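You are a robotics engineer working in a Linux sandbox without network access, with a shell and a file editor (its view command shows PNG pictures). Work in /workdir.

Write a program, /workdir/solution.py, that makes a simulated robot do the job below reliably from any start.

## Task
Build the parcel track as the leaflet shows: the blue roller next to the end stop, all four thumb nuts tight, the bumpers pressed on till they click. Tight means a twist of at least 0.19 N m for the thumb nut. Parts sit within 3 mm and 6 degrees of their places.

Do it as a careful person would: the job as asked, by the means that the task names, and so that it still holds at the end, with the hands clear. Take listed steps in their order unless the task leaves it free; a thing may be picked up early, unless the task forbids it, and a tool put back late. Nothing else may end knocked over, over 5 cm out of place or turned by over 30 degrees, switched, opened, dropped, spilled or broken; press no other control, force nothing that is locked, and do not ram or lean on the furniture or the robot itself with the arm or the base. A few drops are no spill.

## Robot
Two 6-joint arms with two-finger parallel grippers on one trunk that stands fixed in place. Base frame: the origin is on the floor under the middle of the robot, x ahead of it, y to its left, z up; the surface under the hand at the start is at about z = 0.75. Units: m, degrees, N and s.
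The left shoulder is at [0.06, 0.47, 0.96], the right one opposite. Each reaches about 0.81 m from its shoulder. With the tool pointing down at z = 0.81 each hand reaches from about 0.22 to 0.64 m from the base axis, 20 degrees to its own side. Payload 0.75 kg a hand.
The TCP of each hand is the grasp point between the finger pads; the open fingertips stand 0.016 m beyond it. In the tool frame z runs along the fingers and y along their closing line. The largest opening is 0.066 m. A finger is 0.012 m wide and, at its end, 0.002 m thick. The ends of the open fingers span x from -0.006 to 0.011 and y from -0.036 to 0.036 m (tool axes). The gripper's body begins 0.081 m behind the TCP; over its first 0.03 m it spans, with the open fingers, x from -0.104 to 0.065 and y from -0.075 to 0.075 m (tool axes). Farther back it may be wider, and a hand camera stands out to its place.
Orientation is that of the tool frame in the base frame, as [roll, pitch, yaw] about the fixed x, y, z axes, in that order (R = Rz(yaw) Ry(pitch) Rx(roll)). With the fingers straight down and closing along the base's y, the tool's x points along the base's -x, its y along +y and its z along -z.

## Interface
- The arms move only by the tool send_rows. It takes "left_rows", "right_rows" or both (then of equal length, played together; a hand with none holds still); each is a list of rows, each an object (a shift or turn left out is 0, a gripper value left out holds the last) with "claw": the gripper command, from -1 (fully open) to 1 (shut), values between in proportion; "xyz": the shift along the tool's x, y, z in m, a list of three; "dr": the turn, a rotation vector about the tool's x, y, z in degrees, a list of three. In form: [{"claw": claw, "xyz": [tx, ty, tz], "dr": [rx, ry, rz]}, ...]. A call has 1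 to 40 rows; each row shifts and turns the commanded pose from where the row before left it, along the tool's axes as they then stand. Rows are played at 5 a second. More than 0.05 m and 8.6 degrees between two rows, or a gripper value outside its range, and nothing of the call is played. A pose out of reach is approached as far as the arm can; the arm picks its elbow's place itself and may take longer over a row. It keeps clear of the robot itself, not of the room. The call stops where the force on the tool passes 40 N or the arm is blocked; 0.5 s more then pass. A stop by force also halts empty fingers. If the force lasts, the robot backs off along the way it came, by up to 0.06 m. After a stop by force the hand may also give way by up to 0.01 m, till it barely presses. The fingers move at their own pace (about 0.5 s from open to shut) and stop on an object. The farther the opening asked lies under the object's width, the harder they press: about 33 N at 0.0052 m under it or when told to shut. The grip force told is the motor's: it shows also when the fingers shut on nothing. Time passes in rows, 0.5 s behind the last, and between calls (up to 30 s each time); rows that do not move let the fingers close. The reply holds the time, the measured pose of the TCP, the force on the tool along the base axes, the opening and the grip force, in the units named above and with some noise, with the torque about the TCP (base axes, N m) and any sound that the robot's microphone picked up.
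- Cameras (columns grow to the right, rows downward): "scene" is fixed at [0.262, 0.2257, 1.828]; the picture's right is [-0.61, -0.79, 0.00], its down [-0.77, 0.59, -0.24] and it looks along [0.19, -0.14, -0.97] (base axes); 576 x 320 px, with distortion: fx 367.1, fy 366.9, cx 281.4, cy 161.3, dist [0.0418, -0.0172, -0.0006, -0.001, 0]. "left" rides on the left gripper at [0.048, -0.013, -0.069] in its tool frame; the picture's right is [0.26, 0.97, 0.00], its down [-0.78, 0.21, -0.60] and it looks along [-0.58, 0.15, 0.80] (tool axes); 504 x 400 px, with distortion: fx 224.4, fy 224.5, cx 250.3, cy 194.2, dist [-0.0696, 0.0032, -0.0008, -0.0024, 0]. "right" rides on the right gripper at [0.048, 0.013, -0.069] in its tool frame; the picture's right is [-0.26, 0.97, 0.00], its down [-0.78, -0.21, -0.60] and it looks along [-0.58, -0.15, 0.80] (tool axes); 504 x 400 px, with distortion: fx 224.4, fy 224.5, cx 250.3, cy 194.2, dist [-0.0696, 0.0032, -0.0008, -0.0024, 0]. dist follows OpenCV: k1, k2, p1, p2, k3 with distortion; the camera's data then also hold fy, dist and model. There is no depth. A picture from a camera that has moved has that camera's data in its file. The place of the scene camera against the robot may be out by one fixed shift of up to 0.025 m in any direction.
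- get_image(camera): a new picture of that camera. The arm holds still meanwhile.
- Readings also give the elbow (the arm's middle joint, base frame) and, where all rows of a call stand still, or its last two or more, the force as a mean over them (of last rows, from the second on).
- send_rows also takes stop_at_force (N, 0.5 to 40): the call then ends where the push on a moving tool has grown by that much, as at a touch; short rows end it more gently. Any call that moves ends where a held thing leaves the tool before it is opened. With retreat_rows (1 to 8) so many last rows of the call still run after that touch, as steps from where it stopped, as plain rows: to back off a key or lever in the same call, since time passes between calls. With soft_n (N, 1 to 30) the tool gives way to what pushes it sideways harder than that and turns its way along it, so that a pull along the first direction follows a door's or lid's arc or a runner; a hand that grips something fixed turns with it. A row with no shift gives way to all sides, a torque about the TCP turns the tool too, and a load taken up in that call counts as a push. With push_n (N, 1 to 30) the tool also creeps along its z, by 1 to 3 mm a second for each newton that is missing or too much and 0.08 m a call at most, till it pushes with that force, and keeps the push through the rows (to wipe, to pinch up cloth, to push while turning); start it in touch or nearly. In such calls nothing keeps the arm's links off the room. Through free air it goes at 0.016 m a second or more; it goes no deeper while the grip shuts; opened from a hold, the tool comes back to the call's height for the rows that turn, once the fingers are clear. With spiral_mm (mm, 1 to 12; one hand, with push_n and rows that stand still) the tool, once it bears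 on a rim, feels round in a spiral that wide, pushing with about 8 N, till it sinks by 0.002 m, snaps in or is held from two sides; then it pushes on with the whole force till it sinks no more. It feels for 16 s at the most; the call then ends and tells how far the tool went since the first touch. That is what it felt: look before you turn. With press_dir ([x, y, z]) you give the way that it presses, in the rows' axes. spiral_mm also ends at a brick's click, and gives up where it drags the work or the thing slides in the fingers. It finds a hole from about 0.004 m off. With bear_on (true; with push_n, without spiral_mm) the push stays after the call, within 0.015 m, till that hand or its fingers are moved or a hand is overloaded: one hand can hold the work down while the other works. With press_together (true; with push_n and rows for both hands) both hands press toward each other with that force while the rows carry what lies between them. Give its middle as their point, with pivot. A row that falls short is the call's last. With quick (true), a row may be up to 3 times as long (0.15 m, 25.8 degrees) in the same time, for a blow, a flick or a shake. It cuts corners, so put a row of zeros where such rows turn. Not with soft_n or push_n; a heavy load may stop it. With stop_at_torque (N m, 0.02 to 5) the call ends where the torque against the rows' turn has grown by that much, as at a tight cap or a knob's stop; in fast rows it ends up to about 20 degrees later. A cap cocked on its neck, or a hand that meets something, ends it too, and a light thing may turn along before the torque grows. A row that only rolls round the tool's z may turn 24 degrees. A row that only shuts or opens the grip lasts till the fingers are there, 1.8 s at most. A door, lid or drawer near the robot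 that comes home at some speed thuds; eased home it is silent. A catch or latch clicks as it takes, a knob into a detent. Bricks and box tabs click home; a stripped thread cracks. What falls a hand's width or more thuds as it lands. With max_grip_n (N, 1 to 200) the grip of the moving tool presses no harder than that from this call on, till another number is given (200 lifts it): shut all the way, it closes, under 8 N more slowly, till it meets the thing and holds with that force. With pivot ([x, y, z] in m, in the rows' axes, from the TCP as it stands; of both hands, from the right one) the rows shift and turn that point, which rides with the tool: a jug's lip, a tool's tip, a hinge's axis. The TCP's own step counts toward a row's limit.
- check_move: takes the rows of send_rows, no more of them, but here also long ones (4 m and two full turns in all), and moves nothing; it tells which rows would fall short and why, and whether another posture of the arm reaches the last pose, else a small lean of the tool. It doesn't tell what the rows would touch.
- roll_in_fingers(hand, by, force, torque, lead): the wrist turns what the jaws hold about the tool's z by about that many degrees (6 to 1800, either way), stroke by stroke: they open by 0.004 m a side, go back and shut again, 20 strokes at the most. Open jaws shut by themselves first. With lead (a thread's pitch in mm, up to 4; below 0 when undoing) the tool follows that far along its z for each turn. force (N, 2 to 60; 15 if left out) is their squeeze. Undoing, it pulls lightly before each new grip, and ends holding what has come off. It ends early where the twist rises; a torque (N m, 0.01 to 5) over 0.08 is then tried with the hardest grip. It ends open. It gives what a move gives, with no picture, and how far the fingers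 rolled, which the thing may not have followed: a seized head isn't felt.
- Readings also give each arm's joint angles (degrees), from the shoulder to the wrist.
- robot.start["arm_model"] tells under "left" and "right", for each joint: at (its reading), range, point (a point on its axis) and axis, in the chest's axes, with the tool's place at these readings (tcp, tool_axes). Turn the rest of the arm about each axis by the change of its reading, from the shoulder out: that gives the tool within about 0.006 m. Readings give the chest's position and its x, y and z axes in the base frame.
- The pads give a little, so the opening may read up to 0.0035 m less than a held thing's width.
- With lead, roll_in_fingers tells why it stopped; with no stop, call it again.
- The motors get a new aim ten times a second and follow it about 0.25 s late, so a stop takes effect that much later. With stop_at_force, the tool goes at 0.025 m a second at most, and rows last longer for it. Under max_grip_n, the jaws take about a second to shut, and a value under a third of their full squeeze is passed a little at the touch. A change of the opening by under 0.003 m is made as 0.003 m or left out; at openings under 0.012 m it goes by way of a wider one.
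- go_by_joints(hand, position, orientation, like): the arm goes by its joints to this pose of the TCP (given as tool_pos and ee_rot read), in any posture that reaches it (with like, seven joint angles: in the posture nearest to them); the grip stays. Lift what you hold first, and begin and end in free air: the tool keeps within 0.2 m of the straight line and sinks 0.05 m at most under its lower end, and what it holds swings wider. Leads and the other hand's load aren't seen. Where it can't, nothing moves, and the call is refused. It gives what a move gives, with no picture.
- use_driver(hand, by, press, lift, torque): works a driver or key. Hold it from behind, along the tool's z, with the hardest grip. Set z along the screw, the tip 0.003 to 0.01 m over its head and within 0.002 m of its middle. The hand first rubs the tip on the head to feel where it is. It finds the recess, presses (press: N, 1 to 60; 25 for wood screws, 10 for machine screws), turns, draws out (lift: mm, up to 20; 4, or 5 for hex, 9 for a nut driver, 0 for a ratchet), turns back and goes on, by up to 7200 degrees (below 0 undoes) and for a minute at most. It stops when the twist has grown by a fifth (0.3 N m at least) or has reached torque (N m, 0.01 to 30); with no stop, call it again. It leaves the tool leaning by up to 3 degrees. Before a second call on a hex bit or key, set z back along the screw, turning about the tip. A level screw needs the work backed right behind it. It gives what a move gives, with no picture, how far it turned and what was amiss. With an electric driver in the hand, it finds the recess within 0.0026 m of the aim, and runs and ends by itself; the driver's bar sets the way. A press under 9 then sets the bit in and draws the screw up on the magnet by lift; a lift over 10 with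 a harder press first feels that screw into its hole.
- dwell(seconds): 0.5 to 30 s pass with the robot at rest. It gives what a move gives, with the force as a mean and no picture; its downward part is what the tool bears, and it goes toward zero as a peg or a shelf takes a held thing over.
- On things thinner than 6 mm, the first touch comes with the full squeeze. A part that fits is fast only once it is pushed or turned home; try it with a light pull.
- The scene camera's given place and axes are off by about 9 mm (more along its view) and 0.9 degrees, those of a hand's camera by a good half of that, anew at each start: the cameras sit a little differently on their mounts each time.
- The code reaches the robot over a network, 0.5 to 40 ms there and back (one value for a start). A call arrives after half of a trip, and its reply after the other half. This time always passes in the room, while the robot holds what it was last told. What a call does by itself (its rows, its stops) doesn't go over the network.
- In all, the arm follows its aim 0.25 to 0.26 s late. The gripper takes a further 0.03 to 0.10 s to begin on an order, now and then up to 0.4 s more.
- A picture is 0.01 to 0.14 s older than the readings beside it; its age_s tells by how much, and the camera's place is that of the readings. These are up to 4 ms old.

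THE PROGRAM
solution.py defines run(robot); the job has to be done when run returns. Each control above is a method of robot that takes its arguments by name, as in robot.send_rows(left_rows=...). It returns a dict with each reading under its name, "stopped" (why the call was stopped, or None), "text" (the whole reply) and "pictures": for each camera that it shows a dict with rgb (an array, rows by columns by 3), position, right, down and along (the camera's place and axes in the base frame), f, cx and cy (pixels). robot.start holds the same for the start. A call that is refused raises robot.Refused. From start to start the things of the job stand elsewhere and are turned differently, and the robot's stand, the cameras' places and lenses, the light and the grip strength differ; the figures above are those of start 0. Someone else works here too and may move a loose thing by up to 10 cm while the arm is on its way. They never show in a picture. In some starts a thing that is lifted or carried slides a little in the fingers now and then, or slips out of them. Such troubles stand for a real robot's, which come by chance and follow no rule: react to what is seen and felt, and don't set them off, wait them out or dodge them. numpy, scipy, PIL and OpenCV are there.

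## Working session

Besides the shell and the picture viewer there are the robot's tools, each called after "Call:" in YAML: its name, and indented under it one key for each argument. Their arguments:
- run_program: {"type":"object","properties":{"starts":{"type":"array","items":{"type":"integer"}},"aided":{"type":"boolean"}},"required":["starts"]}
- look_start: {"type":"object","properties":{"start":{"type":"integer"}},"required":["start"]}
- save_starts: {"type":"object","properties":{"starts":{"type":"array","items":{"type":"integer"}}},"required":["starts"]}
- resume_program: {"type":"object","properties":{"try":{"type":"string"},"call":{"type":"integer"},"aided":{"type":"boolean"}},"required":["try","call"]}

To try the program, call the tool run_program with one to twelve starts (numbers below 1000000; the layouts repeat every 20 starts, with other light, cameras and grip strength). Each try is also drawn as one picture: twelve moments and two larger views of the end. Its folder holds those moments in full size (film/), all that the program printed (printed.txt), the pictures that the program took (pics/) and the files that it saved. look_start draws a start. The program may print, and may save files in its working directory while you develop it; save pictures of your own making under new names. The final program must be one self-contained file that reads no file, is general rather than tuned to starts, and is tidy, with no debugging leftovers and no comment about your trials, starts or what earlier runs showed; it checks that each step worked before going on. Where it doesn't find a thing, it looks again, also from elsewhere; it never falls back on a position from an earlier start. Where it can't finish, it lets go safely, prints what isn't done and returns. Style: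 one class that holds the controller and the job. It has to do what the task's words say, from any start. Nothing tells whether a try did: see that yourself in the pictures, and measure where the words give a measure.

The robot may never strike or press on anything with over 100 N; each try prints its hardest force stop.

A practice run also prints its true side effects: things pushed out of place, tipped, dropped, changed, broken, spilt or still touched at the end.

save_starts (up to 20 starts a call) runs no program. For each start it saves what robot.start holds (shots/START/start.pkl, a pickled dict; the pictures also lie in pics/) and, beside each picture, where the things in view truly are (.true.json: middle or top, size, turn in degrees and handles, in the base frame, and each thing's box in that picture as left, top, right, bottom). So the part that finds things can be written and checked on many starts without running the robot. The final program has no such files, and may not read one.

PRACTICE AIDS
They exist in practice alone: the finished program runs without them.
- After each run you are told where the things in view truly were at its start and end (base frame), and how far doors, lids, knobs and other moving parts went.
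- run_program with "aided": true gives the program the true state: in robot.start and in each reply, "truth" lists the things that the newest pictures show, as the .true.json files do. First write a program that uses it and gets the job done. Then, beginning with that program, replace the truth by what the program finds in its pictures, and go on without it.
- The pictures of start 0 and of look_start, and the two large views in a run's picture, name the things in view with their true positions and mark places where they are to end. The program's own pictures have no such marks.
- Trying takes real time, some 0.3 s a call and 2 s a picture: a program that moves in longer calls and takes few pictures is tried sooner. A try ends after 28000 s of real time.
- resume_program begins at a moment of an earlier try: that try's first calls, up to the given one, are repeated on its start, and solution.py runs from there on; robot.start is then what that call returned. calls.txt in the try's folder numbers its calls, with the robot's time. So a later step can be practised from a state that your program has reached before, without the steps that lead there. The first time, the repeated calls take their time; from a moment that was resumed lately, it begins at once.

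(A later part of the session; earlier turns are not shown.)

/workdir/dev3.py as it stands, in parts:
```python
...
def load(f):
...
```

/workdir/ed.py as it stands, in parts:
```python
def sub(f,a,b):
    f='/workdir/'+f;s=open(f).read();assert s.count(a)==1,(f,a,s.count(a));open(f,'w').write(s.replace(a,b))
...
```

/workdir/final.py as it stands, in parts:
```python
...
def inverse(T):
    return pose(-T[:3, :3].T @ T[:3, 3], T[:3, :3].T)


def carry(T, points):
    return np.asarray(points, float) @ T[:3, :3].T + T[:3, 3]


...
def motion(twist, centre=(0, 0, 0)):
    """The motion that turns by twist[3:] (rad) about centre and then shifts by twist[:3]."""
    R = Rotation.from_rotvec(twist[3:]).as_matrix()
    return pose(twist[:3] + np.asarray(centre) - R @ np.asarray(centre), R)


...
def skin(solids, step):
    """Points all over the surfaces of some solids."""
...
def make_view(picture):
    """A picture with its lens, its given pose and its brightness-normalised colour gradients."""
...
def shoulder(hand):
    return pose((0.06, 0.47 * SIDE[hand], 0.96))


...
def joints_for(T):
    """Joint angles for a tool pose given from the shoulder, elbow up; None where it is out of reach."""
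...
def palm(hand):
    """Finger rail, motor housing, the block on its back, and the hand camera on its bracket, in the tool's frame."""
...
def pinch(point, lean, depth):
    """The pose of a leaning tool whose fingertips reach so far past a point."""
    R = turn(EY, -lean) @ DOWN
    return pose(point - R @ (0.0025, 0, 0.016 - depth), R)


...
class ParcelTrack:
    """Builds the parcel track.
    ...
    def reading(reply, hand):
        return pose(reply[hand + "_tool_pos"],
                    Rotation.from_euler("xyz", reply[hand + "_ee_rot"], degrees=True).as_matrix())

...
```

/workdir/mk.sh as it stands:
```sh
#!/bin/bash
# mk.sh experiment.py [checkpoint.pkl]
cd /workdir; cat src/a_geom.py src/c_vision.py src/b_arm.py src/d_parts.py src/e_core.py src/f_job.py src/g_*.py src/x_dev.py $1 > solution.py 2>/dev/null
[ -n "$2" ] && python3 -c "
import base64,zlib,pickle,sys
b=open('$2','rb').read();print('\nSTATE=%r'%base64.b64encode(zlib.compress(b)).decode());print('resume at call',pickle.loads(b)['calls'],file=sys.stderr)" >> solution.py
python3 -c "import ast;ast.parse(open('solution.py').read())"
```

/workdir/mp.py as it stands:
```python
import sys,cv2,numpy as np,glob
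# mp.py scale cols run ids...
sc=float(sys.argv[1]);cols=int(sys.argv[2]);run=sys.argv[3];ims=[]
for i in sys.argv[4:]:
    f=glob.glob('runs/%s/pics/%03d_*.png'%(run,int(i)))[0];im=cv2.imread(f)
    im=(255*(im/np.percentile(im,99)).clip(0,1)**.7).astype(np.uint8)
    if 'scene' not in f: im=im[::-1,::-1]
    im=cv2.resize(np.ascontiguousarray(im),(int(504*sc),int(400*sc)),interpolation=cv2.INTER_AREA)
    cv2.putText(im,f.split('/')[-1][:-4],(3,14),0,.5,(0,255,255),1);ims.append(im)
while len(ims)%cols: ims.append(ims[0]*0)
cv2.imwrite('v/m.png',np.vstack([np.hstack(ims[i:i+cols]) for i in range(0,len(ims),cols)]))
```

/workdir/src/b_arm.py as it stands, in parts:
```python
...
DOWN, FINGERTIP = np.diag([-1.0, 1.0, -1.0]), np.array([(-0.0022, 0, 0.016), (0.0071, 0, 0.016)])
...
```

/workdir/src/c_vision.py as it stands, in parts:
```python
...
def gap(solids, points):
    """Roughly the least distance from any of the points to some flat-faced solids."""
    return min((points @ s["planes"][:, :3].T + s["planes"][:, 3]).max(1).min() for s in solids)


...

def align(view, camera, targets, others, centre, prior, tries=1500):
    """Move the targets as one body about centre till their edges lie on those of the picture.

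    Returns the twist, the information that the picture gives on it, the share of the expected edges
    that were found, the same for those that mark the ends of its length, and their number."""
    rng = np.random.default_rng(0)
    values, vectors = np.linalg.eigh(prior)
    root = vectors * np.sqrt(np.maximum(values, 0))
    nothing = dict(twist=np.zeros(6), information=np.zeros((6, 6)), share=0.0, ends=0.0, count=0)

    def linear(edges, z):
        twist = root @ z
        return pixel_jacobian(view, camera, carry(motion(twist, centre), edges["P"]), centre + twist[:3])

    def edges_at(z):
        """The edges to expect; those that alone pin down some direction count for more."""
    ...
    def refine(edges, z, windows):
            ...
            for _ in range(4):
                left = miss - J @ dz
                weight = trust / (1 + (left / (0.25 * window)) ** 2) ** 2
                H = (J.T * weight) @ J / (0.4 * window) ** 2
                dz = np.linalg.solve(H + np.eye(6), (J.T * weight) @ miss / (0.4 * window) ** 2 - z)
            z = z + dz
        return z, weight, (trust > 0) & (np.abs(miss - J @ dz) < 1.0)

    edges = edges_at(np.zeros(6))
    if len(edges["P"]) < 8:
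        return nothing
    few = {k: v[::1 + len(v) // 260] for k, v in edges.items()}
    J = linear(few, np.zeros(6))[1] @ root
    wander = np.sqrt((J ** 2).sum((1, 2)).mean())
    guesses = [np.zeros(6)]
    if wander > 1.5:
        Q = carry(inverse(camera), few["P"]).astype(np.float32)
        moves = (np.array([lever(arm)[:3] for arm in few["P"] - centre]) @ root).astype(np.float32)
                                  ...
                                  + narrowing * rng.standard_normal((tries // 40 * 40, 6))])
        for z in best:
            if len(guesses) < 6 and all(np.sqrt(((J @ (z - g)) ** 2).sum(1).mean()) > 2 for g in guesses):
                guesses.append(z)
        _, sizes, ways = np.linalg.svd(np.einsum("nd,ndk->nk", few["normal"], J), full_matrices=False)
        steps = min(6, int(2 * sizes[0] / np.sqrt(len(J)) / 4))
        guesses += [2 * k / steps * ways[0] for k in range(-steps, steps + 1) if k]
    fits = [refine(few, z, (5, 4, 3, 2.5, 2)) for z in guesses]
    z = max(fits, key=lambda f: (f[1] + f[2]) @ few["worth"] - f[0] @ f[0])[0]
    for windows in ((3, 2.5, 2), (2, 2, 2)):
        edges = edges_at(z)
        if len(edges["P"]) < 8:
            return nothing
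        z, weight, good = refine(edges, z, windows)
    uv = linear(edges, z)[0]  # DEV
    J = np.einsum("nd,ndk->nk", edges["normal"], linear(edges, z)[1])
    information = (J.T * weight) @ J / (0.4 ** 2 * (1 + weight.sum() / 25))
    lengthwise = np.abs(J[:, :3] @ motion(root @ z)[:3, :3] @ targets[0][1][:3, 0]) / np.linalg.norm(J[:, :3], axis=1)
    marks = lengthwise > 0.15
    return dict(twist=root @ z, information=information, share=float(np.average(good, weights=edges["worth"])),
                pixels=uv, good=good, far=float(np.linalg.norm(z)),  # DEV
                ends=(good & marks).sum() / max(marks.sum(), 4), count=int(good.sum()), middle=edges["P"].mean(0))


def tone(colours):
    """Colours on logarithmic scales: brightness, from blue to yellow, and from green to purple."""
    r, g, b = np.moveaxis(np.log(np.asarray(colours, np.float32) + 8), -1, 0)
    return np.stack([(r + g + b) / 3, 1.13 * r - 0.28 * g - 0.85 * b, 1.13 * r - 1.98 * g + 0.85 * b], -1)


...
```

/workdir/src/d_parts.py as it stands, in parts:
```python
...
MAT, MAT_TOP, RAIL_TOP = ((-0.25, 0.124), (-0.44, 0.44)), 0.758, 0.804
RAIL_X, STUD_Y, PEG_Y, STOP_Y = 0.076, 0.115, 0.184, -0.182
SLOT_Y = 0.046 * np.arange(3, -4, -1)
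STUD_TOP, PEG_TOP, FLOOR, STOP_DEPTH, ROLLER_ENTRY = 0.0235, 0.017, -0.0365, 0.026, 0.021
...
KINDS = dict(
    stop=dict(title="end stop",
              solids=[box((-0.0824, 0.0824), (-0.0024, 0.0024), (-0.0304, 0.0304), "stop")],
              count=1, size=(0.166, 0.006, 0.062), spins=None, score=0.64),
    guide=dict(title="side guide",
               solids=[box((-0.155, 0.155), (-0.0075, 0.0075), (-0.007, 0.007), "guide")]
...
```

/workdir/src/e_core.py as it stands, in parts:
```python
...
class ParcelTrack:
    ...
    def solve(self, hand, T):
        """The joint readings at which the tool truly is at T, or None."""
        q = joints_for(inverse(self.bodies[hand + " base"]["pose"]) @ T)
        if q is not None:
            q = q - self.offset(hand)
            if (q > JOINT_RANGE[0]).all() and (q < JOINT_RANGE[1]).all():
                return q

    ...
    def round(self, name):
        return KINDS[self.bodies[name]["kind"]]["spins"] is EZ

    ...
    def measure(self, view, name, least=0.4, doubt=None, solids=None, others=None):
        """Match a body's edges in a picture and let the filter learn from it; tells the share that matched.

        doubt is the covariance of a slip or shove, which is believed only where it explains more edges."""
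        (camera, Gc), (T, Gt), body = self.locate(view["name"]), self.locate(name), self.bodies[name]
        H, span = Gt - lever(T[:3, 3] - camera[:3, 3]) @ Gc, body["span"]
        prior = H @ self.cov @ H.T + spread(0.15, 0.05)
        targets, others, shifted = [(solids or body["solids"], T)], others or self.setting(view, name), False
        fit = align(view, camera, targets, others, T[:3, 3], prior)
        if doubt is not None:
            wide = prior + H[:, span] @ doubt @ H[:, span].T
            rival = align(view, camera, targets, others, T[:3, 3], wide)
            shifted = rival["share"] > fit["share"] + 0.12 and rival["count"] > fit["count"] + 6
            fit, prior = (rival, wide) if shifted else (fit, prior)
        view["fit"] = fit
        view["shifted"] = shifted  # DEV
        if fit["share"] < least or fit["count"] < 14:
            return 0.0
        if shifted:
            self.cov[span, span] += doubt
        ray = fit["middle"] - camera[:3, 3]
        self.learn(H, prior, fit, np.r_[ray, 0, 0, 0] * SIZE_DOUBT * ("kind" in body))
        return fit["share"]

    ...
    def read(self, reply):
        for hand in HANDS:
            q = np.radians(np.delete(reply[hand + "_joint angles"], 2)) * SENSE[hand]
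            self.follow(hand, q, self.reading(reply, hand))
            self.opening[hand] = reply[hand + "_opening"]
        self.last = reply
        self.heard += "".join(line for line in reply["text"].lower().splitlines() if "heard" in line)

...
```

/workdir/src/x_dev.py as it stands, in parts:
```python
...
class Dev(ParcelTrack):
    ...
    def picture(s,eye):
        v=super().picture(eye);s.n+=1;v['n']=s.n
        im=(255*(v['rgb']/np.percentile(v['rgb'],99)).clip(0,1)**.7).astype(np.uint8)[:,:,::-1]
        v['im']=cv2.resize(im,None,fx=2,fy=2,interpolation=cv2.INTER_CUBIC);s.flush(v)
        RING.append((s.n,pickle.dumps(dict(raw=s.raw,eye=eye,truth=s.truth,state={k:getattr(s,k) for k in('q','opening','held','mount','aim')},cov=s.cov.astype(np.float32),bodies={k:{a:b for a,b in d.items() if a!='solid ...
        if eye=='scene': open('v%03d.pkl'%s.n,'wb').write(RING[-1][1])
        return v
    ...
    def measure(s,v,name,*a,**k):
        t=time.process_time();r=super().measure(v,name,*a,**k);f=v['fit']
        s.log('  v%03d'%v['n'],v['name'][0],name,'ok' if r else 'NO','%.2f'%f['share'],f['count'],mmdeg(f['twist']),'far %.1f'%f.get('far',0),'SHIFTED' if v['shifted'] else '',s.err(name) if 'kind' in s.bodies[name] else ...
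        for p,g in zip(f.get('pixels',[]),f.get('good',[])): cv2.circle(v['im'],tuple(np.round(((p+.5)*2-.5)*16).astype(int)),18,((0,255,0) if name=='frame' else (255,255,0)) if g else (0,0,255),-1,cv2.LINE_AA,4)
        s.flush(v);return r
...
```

```bash
cd /workdir; cat ed.py; python3 - <<'E'
from ed import sub
f='src/c_vision.py'
sub(f,'''def align(view, camera, targets, others, centre, prior, tries=1500):
    """Move the targets as one body about centre till their edges lie on those of the picture.

''','''def align(view, camera, targets, others, centre, prior, tries=1500, repeats=()):
    """Move the targets as one body about centre till their edges lie on those of the picture.
    repeats are shifts after which much of their outline looks the same.

''')
a=open(f).read();i=a.index('    z = max(fits, key=lambda f');j=a.index('def tone(')
a=a[:i]+'''    z = max(fits, key=lambda f: (f[1] + f[2]) @ few["worth"] - f[0] @ f[0])[0]
    rivals = [z + np.linalg.solve(root, np.r_[motion(root @ z)[:3, :3] @ shift, 0, 0, 0]) for shift in repeats]
    fits = [finish(z)] + [finish(rival) for rival in rivals if rival @ rival < 30]
    view["rivals"] = [(round(f["share"], 2), round(f.get("far", 0), 1)) for f in fits]  # DEV
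    return max(fits, key=lambda fit: fit["share"] + 0.04 * (fit is fits[0]))


'''+a[j:]
a=a.replace('''    edges = edges_at(np.zeros(6))
    if len(edges["P"]) < 8:''','''    def finish(z):
        for windows in ((3, 2.5, 2), (2, 2, 2)):
            edges = edges_at(z)
            if len(edges["P"]) < 8:
                return nothing
            z, weight, good = refine(edges, z, windows)
        uv = linear(edges, z)[0]  # DEV
        J = np.einsum("nd,ndk->nk", edges["normal"], linear(edges, z)[1])
        information = (J.T * weight) @ J / (0.4 ** 2 * (1 + weight.sum() / 25))
        lengthwise = motion(root @ z)[:3, :3] @ targets[0][1][:3, 0]
        marks = np.abs(J[:, :3] @ lengthwise) > 0.15 * np.linalg.norm(J[:, :3], axis=1)
        return dict(twist=root @ z, information=information, share=float(np.average(good, weights=edges["worth"])),
                    pixels=uv, good=good, far=float(np.linalg.norm(z)),  # DEV
                    ends=(good & marks).sum() / max(marks.sum(), 4), count=int(good.sum()), middle=edges["P"].mean(0))

    edges = edges_at(np.zeros(6))
    if len(edges["P"]) < 8:''')
open(f,'w').write(a)
sub('src/e_core.py','''        fit = align(view, camera, targets, others, T[:3, 3], prior)
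''','''        repeats = np.outer((-1, 1), SLOT_PITCH * T[:3, 1]) if name == "frame" else ()
        fit = align(view, camera, targets, others, T[:3, 3], prior, repeats=repeats)
''')
sub('src/d_parts.py','''RAIL_X, STUD_Y, PEG_Y, STOP_Y = 0.076, 0.115, 0.184, -0.182
SLOT_Y = 0.046 *''','''RAIL_X, STUD_Y, PEG_Y, STOP_Y, SLOT_PITCH = 0.076, 0.115, 0.184, -0.182, 0.046
SLOT_Y = SLOT_PITCH *''')
sub('src/x_dev.py',"""'%.1fs'%(time.process_time()-t))""","""'%.1fs'%(time.process_time()-t),*(['RIVALS',v['rivals']] if len(v.get('rivals',[]))>1 else []))""")
E
./mk.sh e12.py; export OMP_NUM_THREADS=1; ls -d runs/049_start* runs/045_start* runs/037_start* | sed 's/runs.//' | xargs -P2 -I{} sh -c 'o=$(python3 replay.py {} 0 2>&1 | tail -1 | cut -c5-100); echo "$o" $(grep -o "RIVALS.*" /tmp/rp/{}/log.txt | sed "s/RIVALS//; s/, /,/g")'
```

```text
def sub(f,a,b):
    f='/workdir/'+f;s=open(f).read();assert s.count(a)==1,(f,a,s.count(a));open(f,'w').write(s.replace(a,b))
def repl(f,start,end,new):
    f='/workdir/'+f;s=open(f).read();assert s.count(start)==1,(start,s.count(start));i=s.index(start);j=s.index(end,i+1) if end else len(s);open(f,'w').write(s[:i]+new+s[j:])
start143 frame [ 0.5612 -0.0902  0.804 ] 0.55 0.78 0.75 0.75 0.78 0.80 0.70 0.77 0.67 0.68 [(0.55,1.7),(0.43,2.4),(0.45,2.5)] [(0.78,1.7),(0.5,2.9),(0.48,4.2)]
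start149 frame [0.5116 0.0105 0.804 ] 0.53 0.77 0.80 0.76 0.74 0.77 0.78 0.78 0.75 0.63 0.64 [(0.53,2.3),(0.43,2.6),(0.44,3.3)] [(0.77,1.3),(0.44,4.3),(0.48,2.7)]
start151 frame [ 0.6126 -0.0376  0.804 ] 0.64 0.76 0.75 0.73 0.74 0.75 0.80 0.70 0.80 0.73 0.67 [(0.64,3.2),(0.43,3.7),(0.46,3.9)] [(0.76,1.6),(0.46,4.2),(0.47,2.6)] [(0.8,0.7),(0.51,3.9)]
start152 frame [ 0.4601 -0.0372  0.804 ] 0.52 0.80 0.78 0.78 0.63 0.82 0.74 0.70 0.73 0.63 0.65 [(0.52,1.6),(0.44,2.3),(0.46,2.9)] [(0.8,1.5),(0.48,2.6),(0.48,4.4)]
start154 frame [0.5142 0.0635 0.804 ] 0.54 0.68 0.66 0.65 0.61 0.70 0.75 0.76 0.74 0.59 [(0.54,2.5),(0.39,2.9),(0.42,3.0)] [(0.68,1.6),(0.47,2.9),(0.42,4.3)] [(0.75,0.9),(0.46,4.4)]
start156 frame [0.5629 0.0578 0.804 ] 0.50 0.75 0.71 0.72 0.64 0.72 0.76 0.77 0.76 0.64 0.69 [(0.5,3.0),(0.45,2.5),(0.42,3.9)] [(0.75,1.8),(0.45,2.5),(0.45,4.6)] [(0.76,2.1),(0.51,4.2)]
start158 frame [0.5151 0.064  0.804 ] 0.61 0.76 0.63 0.69 0.60 0.74 0.77 0.79 0.78 0.68 [(0.61,0.5),(0.44,2.1),(0.45,2.1)] [(0.76,1.6),(0.44,2.8),(0.46,4.4)] [(0.77,1.7),(0.51,3.7)]
start159 frame [0.5124 0.0592 0.804 ] 0.54 0.79 0.73 0.74 0.66 0.82 0.71 0.69 0.69 0.57 [(0.54,2.6),(0.44,2.9),(0.47,3.2)] [(0.79,1.8),(0.5,2.2),(0.48,4.7)] [(0.71,1.1),(0.31,2.9)]
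start162 frame [ 0.6075 -0.0397  0.804 ] 0.53 0.72 0.74 0.75 0.74 0.75 0.70 0.72 0.78 0.66 0.66 [(0.53,2.1),(0.38,3.0),(0.4,2.4)] [(0.72,2.0),(0.48,4.6),(0.5,2.6)]
start173 frame [0.6108 0.0628 0.804 ] 0.71 0.76 0.66 0.74 0.68 0.76 0.74 0.75 0.78 0.66 0.70 [(0.71,1.4),(0.47,2.5),(0.46,2.1)] [(0.76,2.5),(0.52,5.3),(0.47,2.1)] [(0.74,1.8),(0.5,3.5)]
start175 frame [0.6083 0.0613 0.804 ] 0.54 0.65 0.65 0.73 0.68 0.75 0.72 0.70 0.77 0.61 0.66 [(0.54,2.0),(0.4,2.4),(0.43,2.7)] [(0.65,2.1),(0.43,4.5),(0.42,2.3)] [(0.72,1.2),(0.49,3.7)]
start177 frame [0.5117 0.0615 0.804 ] 0.65 0.72 0.63 0.74 0.61 0.65 0.68 0.72 0.71 0.61 [(0.65,3.2),(0.48,2.9),(0.53,4.1)] [(0.72,1.8),(0.49,3.3),(0.51,3.9)] [(0.68,2.1),(0.37,3.6)]
start181 frame [ 0.5655 -0.0833  0.804 ] 0.52 0.76 0.71 0.70 0.64 0.68 0.65 0.72 0.75 0.62 0.65 [(0.52,1.8),(0.44,2.3),(0.45,2.5)] [(0.76,1.4),(0.49,3.0),(0.46,3.6)]
start180 frame [0.5621 0.0604 0.804 ] 0.56 0.76 0.68 0.77 0.73 0.78 0.79 0.78 0.75 0.66 0.68 [(0.56,2.4),(0.44,3.1),(0.41,3.2)] [(0.76,2.5),(0.51,1.9)] [(0.79,0.8),(0.49,3.9),(0.48,4.4)]
start183 frame [ 0.5623 -0.0898  0.804 ] 0.60 0.72 0.74 0.72 0.61 0.72 0.84 0.74 0.80 0.67 0.68 [(0.6,1.1),(0.47,2.1),(0.46,2.0)] [(0.72,1.1),(0.42,4.1),(0.43,2.2)]
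start182 frame [ 0.6089 -0.0403  0.804 ] 0.58 0.81 0.77 0.75 0.66 0.75 0.71 0.73 0.74 0.61 0.63 [(0.58,1.9),(0.43,2.3),(0.46,2.7)] [(0.81,1.3),(0.49,3.6),(0.49,3.5)]
start184 frame [0.5123 0.0153 0.804 ] 0.61 0.78 0.68 0.72 0.54 0.50 0.76 0.80 0.75 0.65 0.68 [(0.61,0.8),(0.43,2.0),(0.41,2.3)] [(0.78,1.9),(0.44,2.7),(0.48,4.6)] [(0.76,1.4),(0.47,4.2)]
start185 frame [0.6148 0.0099 0.804 ] 0.54 0.76 0.68 0.70 0.66 0.77 0.73 0.74 0.76 0.65 0.66 [(0.54,2.9),(0.42,3.3),(0.42,3.2)] [(0.76,1.2),(0.48,3.1),(0.47,3.5)] [(0.73,1.4),(0.48,3.7)]
start186 frame [0.5184 0.0648 0.804 ] 0.40 0.47 0.69 0.68 0.71 0.67 0.75 0.73 0.76 0.73 0.67 [(0.4,1.4),(0.34,1.8),(0.37,2.7)] [(0.47,1.9),(0.34,3.6),(0.37,1.3)] [(0.69,2.9),(0.48,2.5)] [(0.73,1.4),(0.47,4.3)]
start187 frame [ 0.465  -0.0378  0.804 ] 0.60 0.77 0.80 0.79 0.63 0.75 0.77 0.78 0.73 0.65 0.65  [(0.6,1.0),(0.38,2.5),(0.38,1.5)] [(0.77,2.5),(0.44,3.9),(0.53,4.7)]
start188 frame [ 0.5071 -0.0405  0.804 ] 0.56 0.74 0.75 0.68 0.55 0.65 0.75 0.80 0.78 0.64 0.66 [(0.56,1.4),(0.42,2.0),(0.46,2.3)] [(0.74,2.2),(0.45,4.5),(0.44,2.4)]
start189 frame [0.5106 0.0099 0.804 ] 0.67 0.76 0.78 0.77 0.71 0.79 0.79 0.78 0.78 0.62 0.73 [(0.67,1.0),(0.45,2.1),(0.39,1.9)] [(0.76,1.6),(0.46,4.9),(0.49,2.3)]
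start190 frame [0.4567 0.0619 0.804 ] 0.54 0.76 0.79 0.74 0.69 0.76 0.76 0.82 0.78 0.68 0.70 [(0.54,1.4),(0.42,2.5),(0.41,2.3)] [(0.76,1.0),(0.48,4.0),(0.48,3.1)] [(0.76,1.7),(0.52,4.4)]
start191 frame [ 0.613  -0.0398  0.804 ] 0.48 0.72 0.61 0.69 0.60 0.67 0.81 0.74 0.80 0.64 0.64 [(0.48,2.3),(0.43,2.5),(0.42,3.3)] [(0.72,1.5),(0.43,2.3),(0.42,4.2)] [(0.81,1.1),(0.51,3.9)]
start192 frame [ 0.4615 -0.0379  0.804 ] 0.67 0.77 0.81 0.71 0.62 0.73 0.78 0.80 0.79 0.62 0.66 [(0.67,0.9),(0.45,2.3),(0.49,2.0)] [(0.77,2.0),(0.47,4.0),(0.49,3.3)] [(0.78,2.8),(0.5,3.9)]
start193 frame [0.6092 0.0648 0.804 ] 0.49 0.71 0.66 0.74 0.72 0.82 0.68 0.68 0.69 0.67 0.65 [(0.49,2.1),(0.41,2.5),(0.41,2.7)] [(0.71,2.9),(0.56,1.8)] [(0.68,1.0),(0.45,4.1),(0.37,2.9)]
start194 frame [0.5127 0.0641 0.804 ] 0.55 0.66 0.63 0.64 0.61 0.67 0.75 0.79 0.79 0.69 [(0.55,1.4),(0.39,2.3),(0.42,2.3)] [(0.66,1.6),(0.48,3.4),(0.43,3.5)] [(0.75,0.8),(0.48,4.5)]
start195 frame [0.6073 0.0591 0.804 ] 0.60 0.75 0.70 0.72 0.63 0.73 0.76 0.78 0.81 0.66 0.69 [(0.6,2.6),(0.46,2.6),(0.48,3.4)] [(0.75,1.7),(0.47,4.8),(0.46,2.4)] [(0.76,0.5),(0.53,4.4),(0.48,4.7)]
start196 frame [0.5629 0.0572 0.804 ] 0.68 0.71 0.71 0.78 0.66 0.83 0.72 0.72 0.75 0.64 0.68 [(0.68,0.4),(0.45,1.9),(0.5,1.9)] [(0.71,2.1),(0.45,2.1),(0.45,5.2)] [(0.72,2.1),(0.49,3.8)]
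start197 frame [0.5086 0.0642 0.804 ] 0.54 0.81 0.77 0.78 0.77 0.75 0.76 0.78 0.80 0.68 [(0.54,1.7),(0.44,2.3),(0.44,2.9)] [(0.81,2.1),(0.52,4.8),(0.52,2.7)] [(0.76,1.7),(0.45,4.4)]
start198 frame [0.5133 0.0653 0.804 ] 0.64 0.80 0.73 0.73 0.62 0.68 0.80 0.76 0.82 0.69 [(0.64,2.1),(0.47,2.7),(0.39,2.0)] [(0.8,2.5),(0.49,4.6),(0.52,3.8)] [(0.8,1.3),(0.57,4.4)]
start199 frame [0.5092 0.0602 0.804 ] 0.62 0.79 0.78 0.79 0.72 0.81 0.75 0.77 0.78 0.71 [(0.62,0.7),(0.44,2.0),(0.48,2.2)] [(0.79,2.6),(0.47,1.4)] [(0.75,1.5),(0.5,4.5)]
start200 frame [0.5618 0.0615 0.804 ] 0.63 0.80 0.80 0.76 0.70 0.76 0.83 0.81 0.79 0.63 0.67 [(0.63,2.0),(0.46,2.6),(0.42,2.3)] [(0.8,2.7),(0.52,0.9)] [(0.83,1.0),(0.51,3.9)]
start201 frame [ 0.5638 -0.0805  0.804 ] 0.48 0.74 0.69 0.73 0.63 0.75 0.78 0.69 0.74 0.74 0.70 [(0.48,1.2),(0.38,2.1),(0.44,2.0)] [(0.74,1.6),(0.43,3.2),(0.49,3.7)]
start202 frame [ 0.6085 -0.0405  0.804 ] 0.63 0.67 0.65 0.72 0.68 0.71 0.76 0.74 0.78 0.65 0.70 [(0.63,0.8),(0.42,2.1),(0.45,2.1)] [(0.67,2.0),(0.43,3.3),(0.43,3.8)]
start205 frame [0.6131 0.0135 0.804 ] 0.48 0.72 0.73 0.75 0.71 0.78 0.78 0.72 0.74 0.67 0.70 [(0.48,2.6),(0.34,2.8),(0.36,2.2)] [(0.57,1.3),(0.72,4.1),(0.56,2.4)] [(0.78,2.8),(0.49,2.5)]
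```

```bash
cd /workdir; cat > t110.py <<'E'
from dev3 import *
st=pickle.load(open('shots/0/start.pkl','rb'))
mount=inverse(ParcelTrack.reading(st,'left'))@make_view(st['pictures']['left'])['given']
for i in (200,235,268,301,313,317,325):
    j=json.load(open('runs/049_start205/pics/%03d_left.json'%i));j['rgb']=np.zeros((9,9,3))+1
    T=make_view(j)['given']@inverse(mount);q=joints_for(inverse(shoulder('left'))@T);print(i,T[:3,3],T[:3,2],np.degrees(q))
E
python3 t110.py; cat src/g_nuts.py | sed -n 1,240p
```

```text
200 [0.596 0.195 0.836] [ 0.1652 -0.099  -0.9813] [-26.9077  51.5058  51.5976  -0.8497  65.8238 -25.742 ]
235 [0.5961 0.1892 0.8245] [ 0.0761 -0.1098 -0.991 ] [-26.4267  57.7095  41.3765  -3.8418  74.2138 -25.9181]
268 [0.5952 0.1942 0.8391] [ 0.1617 -0.0898 -0.9827] [-27.1426  51.599   50.7723  -0.3831  66.9772 -26.4866]
301 [0.5972 0.186  0.8202] [ 0.2112 -0.1062 -0.9717] [-27.9586  51.791   54.5481   0.3464  59.989  -26.8696]
313 [0.597  0.1887 0.8234] [ 0.1853 -0.1117 -0.9763] [-27.3841  52.1954  52.9566  -0.9     62.3805 -27.1659]
317 [0.5964 0.1906 0.8305] [ 0.0707 -0.0947 -0.993 ] [-26.513   58.1096  39.3599  -3.1343  76.4847 -26.4296]
325 [0.599  0.1905 0.8234] [ 0.0388 -0.1064 -0.9936] [-25.925   61.4949  34.0463  -4.5887  79.8048 -25.7105]

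    # ------------------------------------------------------------ nuts and bumpers

    def take(self, hand, name, G):
        """Pick up a small part with grasp G. Where it lies badly for that, move it to a better spot first."""
        kind = self.bodies[name]["kind"]
        cost, U = self.stance(hand, kind, self.lying(name), G, self.relief([name]))
        if cost > 5:
            plans = {mover: self.plan(mover, name, [self.lying(name)]) for mover in HANDS}
            mover = min(HANDS, key=lambda h: plans[h][0])
            if plans[mover][1] is None:
                self.rake(name)
            self.park(other(mover))
            self.pick(mover, name, *plans[mover][1:])
            self.set_down(mover, name, (hand, G))
            cost, U = self.stance(hand, kind, self.lying(name), G, self.relief([name]))
        if U is None:
            raise RuntimeError(f"the {hand} hand cannot get at {name}")
        self.park(other(hand))
        self.pick(hand, name, G, U)

    def inspect(self, name):
        """Look at a nut on the mat from close by, and take it to lie in the way that explains the picture best."""
        solids, best = KINDS["nut"]["solids"], (1.15, None)
        view, region = self.picture(self.visit(name, 0.15)), np.add.outer(self.where(name)[:2, 3], (-0.02, 0.02))
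        self.measure(view, "frame")
        camera, bench, others = self.where(view["name"]), self.where("bench"), self.setting(view, name)
        for height, turns in postures("nut", toppled=True):
            for R in turns:
                for score, T in search(view, camera, solids, MAT_TOP + height, region, [R], 0.0025, bench)[:1]:
                    fit = align(view, camera, [(solids, T)], others, T[:3, 3], spread((3, 3, 1), (0.5, 0.5, 6)), 200)
                    T = motion(fit["twist"] * (1, 1, 0, 0, 0, 1), T[:3, 3]) @ T
                    best = max(best, (score + fit["share"] - 0.08 * (R[2, 2] < 0.9), T), key=rating)
        if best[1] is not None:
            self.put(name, None, best[1], (2, 2, 0.3), (0.3, 0.3, 4))

    def tipping(self, hand, name, tilt, goal):
        """The best way for a hand to bring a nut from one tilt to another, such that it can go on from there:
        the effort, the hand, the grasp and the nut's first and last pose."""
        relief, here, opening = self.relief([name]), self.where(name), self.room("nut")
        places, best = [], (np.inf, hand, None, None, None)
        for spot, yaw in itertools.product([here] + self.free_spots(name, relief)[::3], range(0, 360, 15)):
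            V = pose((*spot[:2, 3], MAT_TOP + NUT_RESTS[goal]), turn(EZ, yaw) @ turn(EY, goal))
            onward = tipping_grasps(goal, NEXT_TILT[goal], [10], [0.002]) if goal else []
            places.append((min((self.effort(hand, V @ G, relief, opening) for _, G in onward), default=0), V))
        for cost, G in tipping_grasps(tilt, goal):
            more, U = self.stance(hand, "nut", here, G, relief)
            for later, V in places:
                total = cost + more + later
                if total < best[0] and total + self.effort(hand, V @ G) < best[0]:
                    best = min(best, (total + self.effort(hand, V @ G, relief, opening), hand, G, U, V), key=rating)
        return best

    def stand_up(self, name):
        """See that a nut stands on its collar. A toppled one is righted by a quarter turn at a time, and is moved
        first where it lies badly for that."""
        for _ in range(6):
            self.inspect(name)
            tilt = min(NUT_RESTS, key=lambda angle: abs(np.cos(np.radians(angle)) - self.axis(name)[2]))
            if not tilt:
                return
            ways = [min((self.tipping(hand, name, tilt, goal) for hand in HANDS), key=rating)
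                    for goal in (NEXT_TILT[tilt], tilt)]
            _, hand, G, U, V = ways[int(ways[0][0] > ways[1][0] + 8)]
            if G is None:
                self.rake(name)
            self.park(other(hand))
            self.pick(hand, name, G, U)
            self.set_down(hand, name, spots=[V])
        raise RuntimeError(f"{name} cannot be stood up")

    def arc(self, hand, centre, G, relief):
        """The best clockwise stroke that grasp G can make about an upright axis: its cost, its first and last
        heading, and those of its easiest stretch."""
        headings, best = np.arange(0, -720, -2.5), (np.inf, 0, 0)
        costs = [min(1e6, self.effort(hand, pose(centre, turn(EZ, a)) @ G, relief, self.room("nut")))
                 for a in headings[:144]]
        sums = np.cumsum(np.r_[0, costs, costs])

        def means(steps):
            return (sums[steps + 1:] - sums[:-steps - 1]) / (steps + 1)

        for steps in range(5, 61):
            first = means(steps)[:144].argmin()
            if means(steps)[first] < 1e3:
                best = min(best, (60 / steps + means(steps)[first] / 4, first, steps))
        cost, first, steps = best
        fewer = min(steps, 18)
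        easy = first + means(fewer)[first:first + steps - fewer + 1].argmin()
        return cost, headings[[first, first + steps]], headings[[easy, easy + fewer]]

    def spanner(self, name, seat):
        """The hand and the grasp that turn a nut on its stud best."""
        centre, relief = carry(self.where("frame"), seat[:3, 3]), self.relief([name])
        cost, hand, G = min(((cost / 3 + self.arc(hand, centre, G, relief)[0], hand, G)
                             for hand in HANDS for cost, G in self.grasps("nut")), key=rating)
        if not np.isfinite(cost):
            raise RuntimeError(f"neither hand can turn {name} on its stud")
        return hand, G

    def heading(self, hand, G, near):
        """The heading, as near to a given one as whole turns allow, that the hand gives a nut held with grasp G."""
        R = self.where(hand)[:3, :3] @ G[:3, :3].T
        return near + (np.degrees(np.arctan2(R[1, 0], R[0, 0])) - near + 180) % 360 - 180

    def swing(self, hand, centre, G, last, free=True, opening=None):
        """Take the tool round an upright axis to a heading, once the fingers have an opening.
        Tells how far it went clockwise."""
        first = self.heading(hand, G, last)
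        path = [self.reach(hand, pose(centre, turn(EZ, heading)) @ G, 0.006)
                for heading in np.linspace(first, last, int(abs(last - first) / 7.9) + 2)[1:]]
        if opening is None:
            self.drive(hand, path, free)
        else:
            self.drive(hand, path, free, claw_for(opening), pause=2)
        return first - self.heading(hand, G, last)

    def twist(self, hand):
        """The clockwise twist about the upright that the hand exerts, joint friction included."""
        return self.last[hand + "_torque"][2]

    def start_nut(self, hand, name, seat):
        """Set a held nut on its stud and turn it till a light pull shows that the thread has taken."""
        body = self.bodies[name]
        centre = carry(self.where("frame"), seat[:3, 3])
        cost, _, (first, last) = self.arc(hand, centre + THREAD * EZ, inverse(body["pose"]), self.relief())
        if not np.isfinite(cost):
            raise RuntimeError(f"{name} sits badly in the fingers")
        over = self.line_up(hand, name, seat, NUT_ENTRY, pose(centre, turn(EZ, first)))
        for attempt in range(12):
            G = inverse(body["pose"])
            axis = (over(THREAD, beside(attempt)) @ body["pose"])[:3, 3]
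            self.settle(hand, over(NUT_ENTRY + 0.004, beside(attempt)))
            for depth in (0.003, 0.005, 0.007):
                self.glide(hand, over(THREAD - depth, beside(attempt)), 0.003, free=False)
                if self.height_over(name, seat) < THREAD + 0.0006 or self.last[hand + "_contact_force"][2] > 9:
                    break
            body.update(turned=self.swing(hand, axis - depth * EZ, G, last, free=False), running=None)
            if not self.comes_up(hand) and self.holds(hand, name):
                self.jaws(hand, self.room("nut"))
                self.held[hand] = None
                return self.put(name, "frame", self.where("frame") @ raised(seat, THREAD), (0.3, 0.3, 0.5), 0.3)
            self.glide(hand, raised(self.where(hand), 0.007), 0.004)
            self.swing(hand, axis + (NUT_ENTRY + 0.005 - THREAD) * EZ, G, first)
            self.watch(hand, name, touched=True)
        raise RuntimeError(f"{name} does not take on its stud")

    def screw(self, hand, name, seat, G):
        """Turn a started nut down stroke by stroke, till the twist has grown well beyond what is asked for.

        The last strokes are made in short steps, whose twists are held against that of the freely running nut.
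        Where the strokes drag the frame, the hand leans a little the other way."""
        body, beyond, origin = self.bodies[name], 0, self.where(name)[:3, 3]
        _, wide, easy = self.arc(hand, carry(self.where("frame"), seat[:3, 3]), G, self.relief([name]))
        for _ in range(250):
            left = 360 * THREAD / PITCH - body["turned"]
            height = max(0, PITCH * left / 360)
            self.put(name, "frame", self.where("frame") @ raised(seat, height), (0.3, 0.3, 0.6), 0.3)
            if beyond > 0.12 or left < -900:
                break
            probing = left < (70 if body["running"] is not None else 600)
            first, last = easy if probing else wide
            self.swing(hand, self.where(name)[:3, 3], G, first, opening=self.room("nut"))
            self.jostle()
            self.look(hand, name, wary=False)
            centre, twists = self.where(name)[:3, 3], []
            for tolerance in (0.0015, 0.0028):
                self.settle(hand, pose(centre, turn(EZ, first)) @ G, tolerance, 2)
            centre = centre + np.clip(0.5 * (origin - centre), -0.002, 0.002) * (1, 1, 0)
            steps = max(3, int(np.ceil((first - last) / 7.5)))
            for heading in np.linspace(first, last, steps + 1)[1:] if probing else [max(last, first - left + 55)]:
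                body["turned"] += self.swing(hand, centre, G, heading, free=False, opening=None if twists else 0)
                if not self.holds(hand, name):
                    raise RuntimeError(f"{name} is not between the fingers")
                twists.append(self.twist(hand))
                if probing and body["running"] is not None:
                    beyond += max(0, twists[-1] - body["running"] - TIGHT)
                if beyond > 0.12:
                    break
            if probing and body["running"] is None:
                body["running"] = np.percentile(twists, 75)
        self.jaws(hand, self.room("nut"))
        self.glide(hand, raised(self.where(hand), 0.03), 0.006)
        if beyond <= 0.12:
            raise RuntimeError(f"{name} does not get tight")

    def fit_nut(self, name, seat):
        hand, G = self.spanner(name, seat)
        if self.bodies[name]["parent"] == "frame":
            heading = self.arc(hand, carry(self.where("frame"), seat[:3, 3]), G, self.relief([name]))[2][0]
            self.seize(hand, name, G, pose(self.where(name)[:3, 3], turn(EZ, heading)))
        else:
            self.stand_up(name)
            self.take(hand, name, G)
            self.start_nut(hand, name, seat)
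        self.screw(hand, name, seat, G)
        self.confirm(hand, name, seat)

    def clicked(self):
        return "snap" in self.heard or "click" in self.heard

    def push_home(self, hand, name, seat):
        """Bear on a bumper's top with the shut fingertips, harder and harder, till it clicks."""
        if not self.look(hand, name) or np.linalg.norm(self.ends_over(name, seat).mean(0)[:2]) > 0.005:
            self.bodies[name]["lost"] = True
            raise RuntimeError(f"{name} is not on its peg")
        R = self.where(hand)[:3, :3]
        tip = min(FINGERTIP @ R.T, key=lambda corner: corner[2])
        home = pose(carry(self.where("frame") @ seat, (0, 0, KINDS["bumper"]["size"][2] / 2)) - tip, R)
        self.glide(hand, raised(home, 0.02), claw=1)
        self.settle(hand, raised(home, 0.018))
        self.glide(hand, home, 0.004, free=False)
        for newtons in (10, 16, 21, 25, 28, 31, 33, 33):
            if not self.clicked() and self.where(hand)[2, 3] > home[2, 3] - 0.005:
                self.press(hand, newtons)
        self.relax(hand)
        self.glide(hand, raised(home, 0.028), 0.006, free=False)
        self.jaws(hand, 0.066)
        if not self.clicked():
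            raise RuntimeError(f"{name} does not click")

    def fit_bumper(self, name, seat):
        """Slip a bumper over its peg, and press it on from above, since it would slide in the fingers."""
        plans = {hand: self.plan(hand, name, [self.where("frame") @ seat]) for hand in HANDS}
        hand = min(HANDS, key=lambda h: plans[h][0])
        _, G, U = plans[hand]
        if G is None:
            raise RuntimeError(f"neither hand can bring {name} to its peg")
        if self.bodies[name]["parent"] == "frame":
            self.travel(hand, U @ raised(G, 0.04), claw=-1)
        else:
            self.take(hand, name, G)
            self.heard = ""
            self.thread(hand, name, seat, PEG_TOP, [PEG_TOP - 0.0035])
            for newtons in (8, 12):
                self.press(hand, newtons)
            self.release(hand, name, "frame", self.where("frame") @ raised(seat, 0.003))
        if not self.clicked():
            self.push_home(hand, name, seat)
        self.confirm(hand, name, seat)
```

```bash
cd /workdir; cat > t111.py <<'E'
from dev3 import *
pts=skin(KINDS['stop']['solids'],.004)
for h,lo in ((.016,.006),(.002,-.008),(-.003,-.013)):
  print('height',h)
  for off in (0,.025,.05):
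    o=[]
    for lean in range(0,51,10):
        T=pinch((-off,0,h),lean,.008);T[2,3]+=max(0,lo-carry(T,FINGERTIP)[:,2].min())
        P=carry(inverse(T),pts);c=np.array([.048,.013,-.069])
        o.append('%2.0f/%2.0f'%(1e3*gap(palm('right'),P),1e3*np.linalg.norm(P-c,axis=1).min()))
    print(off,o)
E
python3 t111.py; python3 mp.py 1.0 3 049_start196 296 310 346 360 362 344; cat dev2.py | head -40
```

```text
height 0.016
0 ['42/64', '33/55', '25/44', '15/32', ' 8/19', ' 8/12']
0.025 ['45/64', '39/55', '35/45', '33/37', '32/33', '33/33']
0.05 ['60/65', '57/60', '56/57', '55/55', '54/55', '52/57']
height 0.002
0 ['31/50', '23/41', '14/30', ' 5/19', ' 4/11', ' 5/12']
0.025 ['34/50', '30/41', '27/32', '27/28', '27/29', '24/33']
0.05 ['49/51', '48/48', '48/48', '45/49', '43/53', '43/57']
height -0.003
0 ['28/45', '20/36', '11/26', ' 4/15', ' 3/11', ' 4/12']
0.025 ['30/45', '26/36', '25/28', '25/25', '24/29', '21/33']
0.05 ['45/47', '44/44', '44/45', '41/48', '40/53', '40/57']
import pickle,json,glob,sys,time
for f in ('a_geom','c_vision','b_arm','d_parts'): exec(open(f'/workdir/src/{f}.py').read())
np.set_printoptions(precision=4,suppress=True,linewidth=170)
NAMES={'steel roller':'steel','brake roller':'blue','side guide':'guide','thumb nut':'nut','entry bumper':'bumper','end stop':'stop'}
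def truth(s):
    T={}
    for c in('scene','left','right'):
        for t in json.load(open(f'/workdir/shots/{s}/pics/000_{c}.true.json'))['things']: T[(NAMES[t['name']],tuple(t['centre']))]=t['yaw']
    F=[np.array(c)+(.06,.39,.015) for (n,c) in T if n=='stop'][0]
    return [(n,np.array(c),y) for (n,c),y in T.items()],F
def tile(ims,cols,out='/workdir/v/m.png'):
    ims=list(ims);H=max(i.shape[0] for i in ims);W=max(i.shape[1] for i in ims)
    ims=[cv2.copyMakeBorder(i,0,H-i.shape[0],0,W-i.shape[1],0) for i in ims]
    while len(ims)%cols: ims.append(np.zeros_like(ims[0]))
    cv2.imwrite(out,np.vstack([np.hstack(ims[i:i+cols]) for i in range(0,len(ims),cols)]))
def bright(v,sc=1):
    im=(255*(v['rgb']/np.percentile(v['rgb'],99)).clip(0,1)**.7).astype(np.uint8)[:,:,::-1]
    return cv2.resize(im,None,fx=sc,fy=sc,interpolation=cv2.INTER_CUBIC)
```

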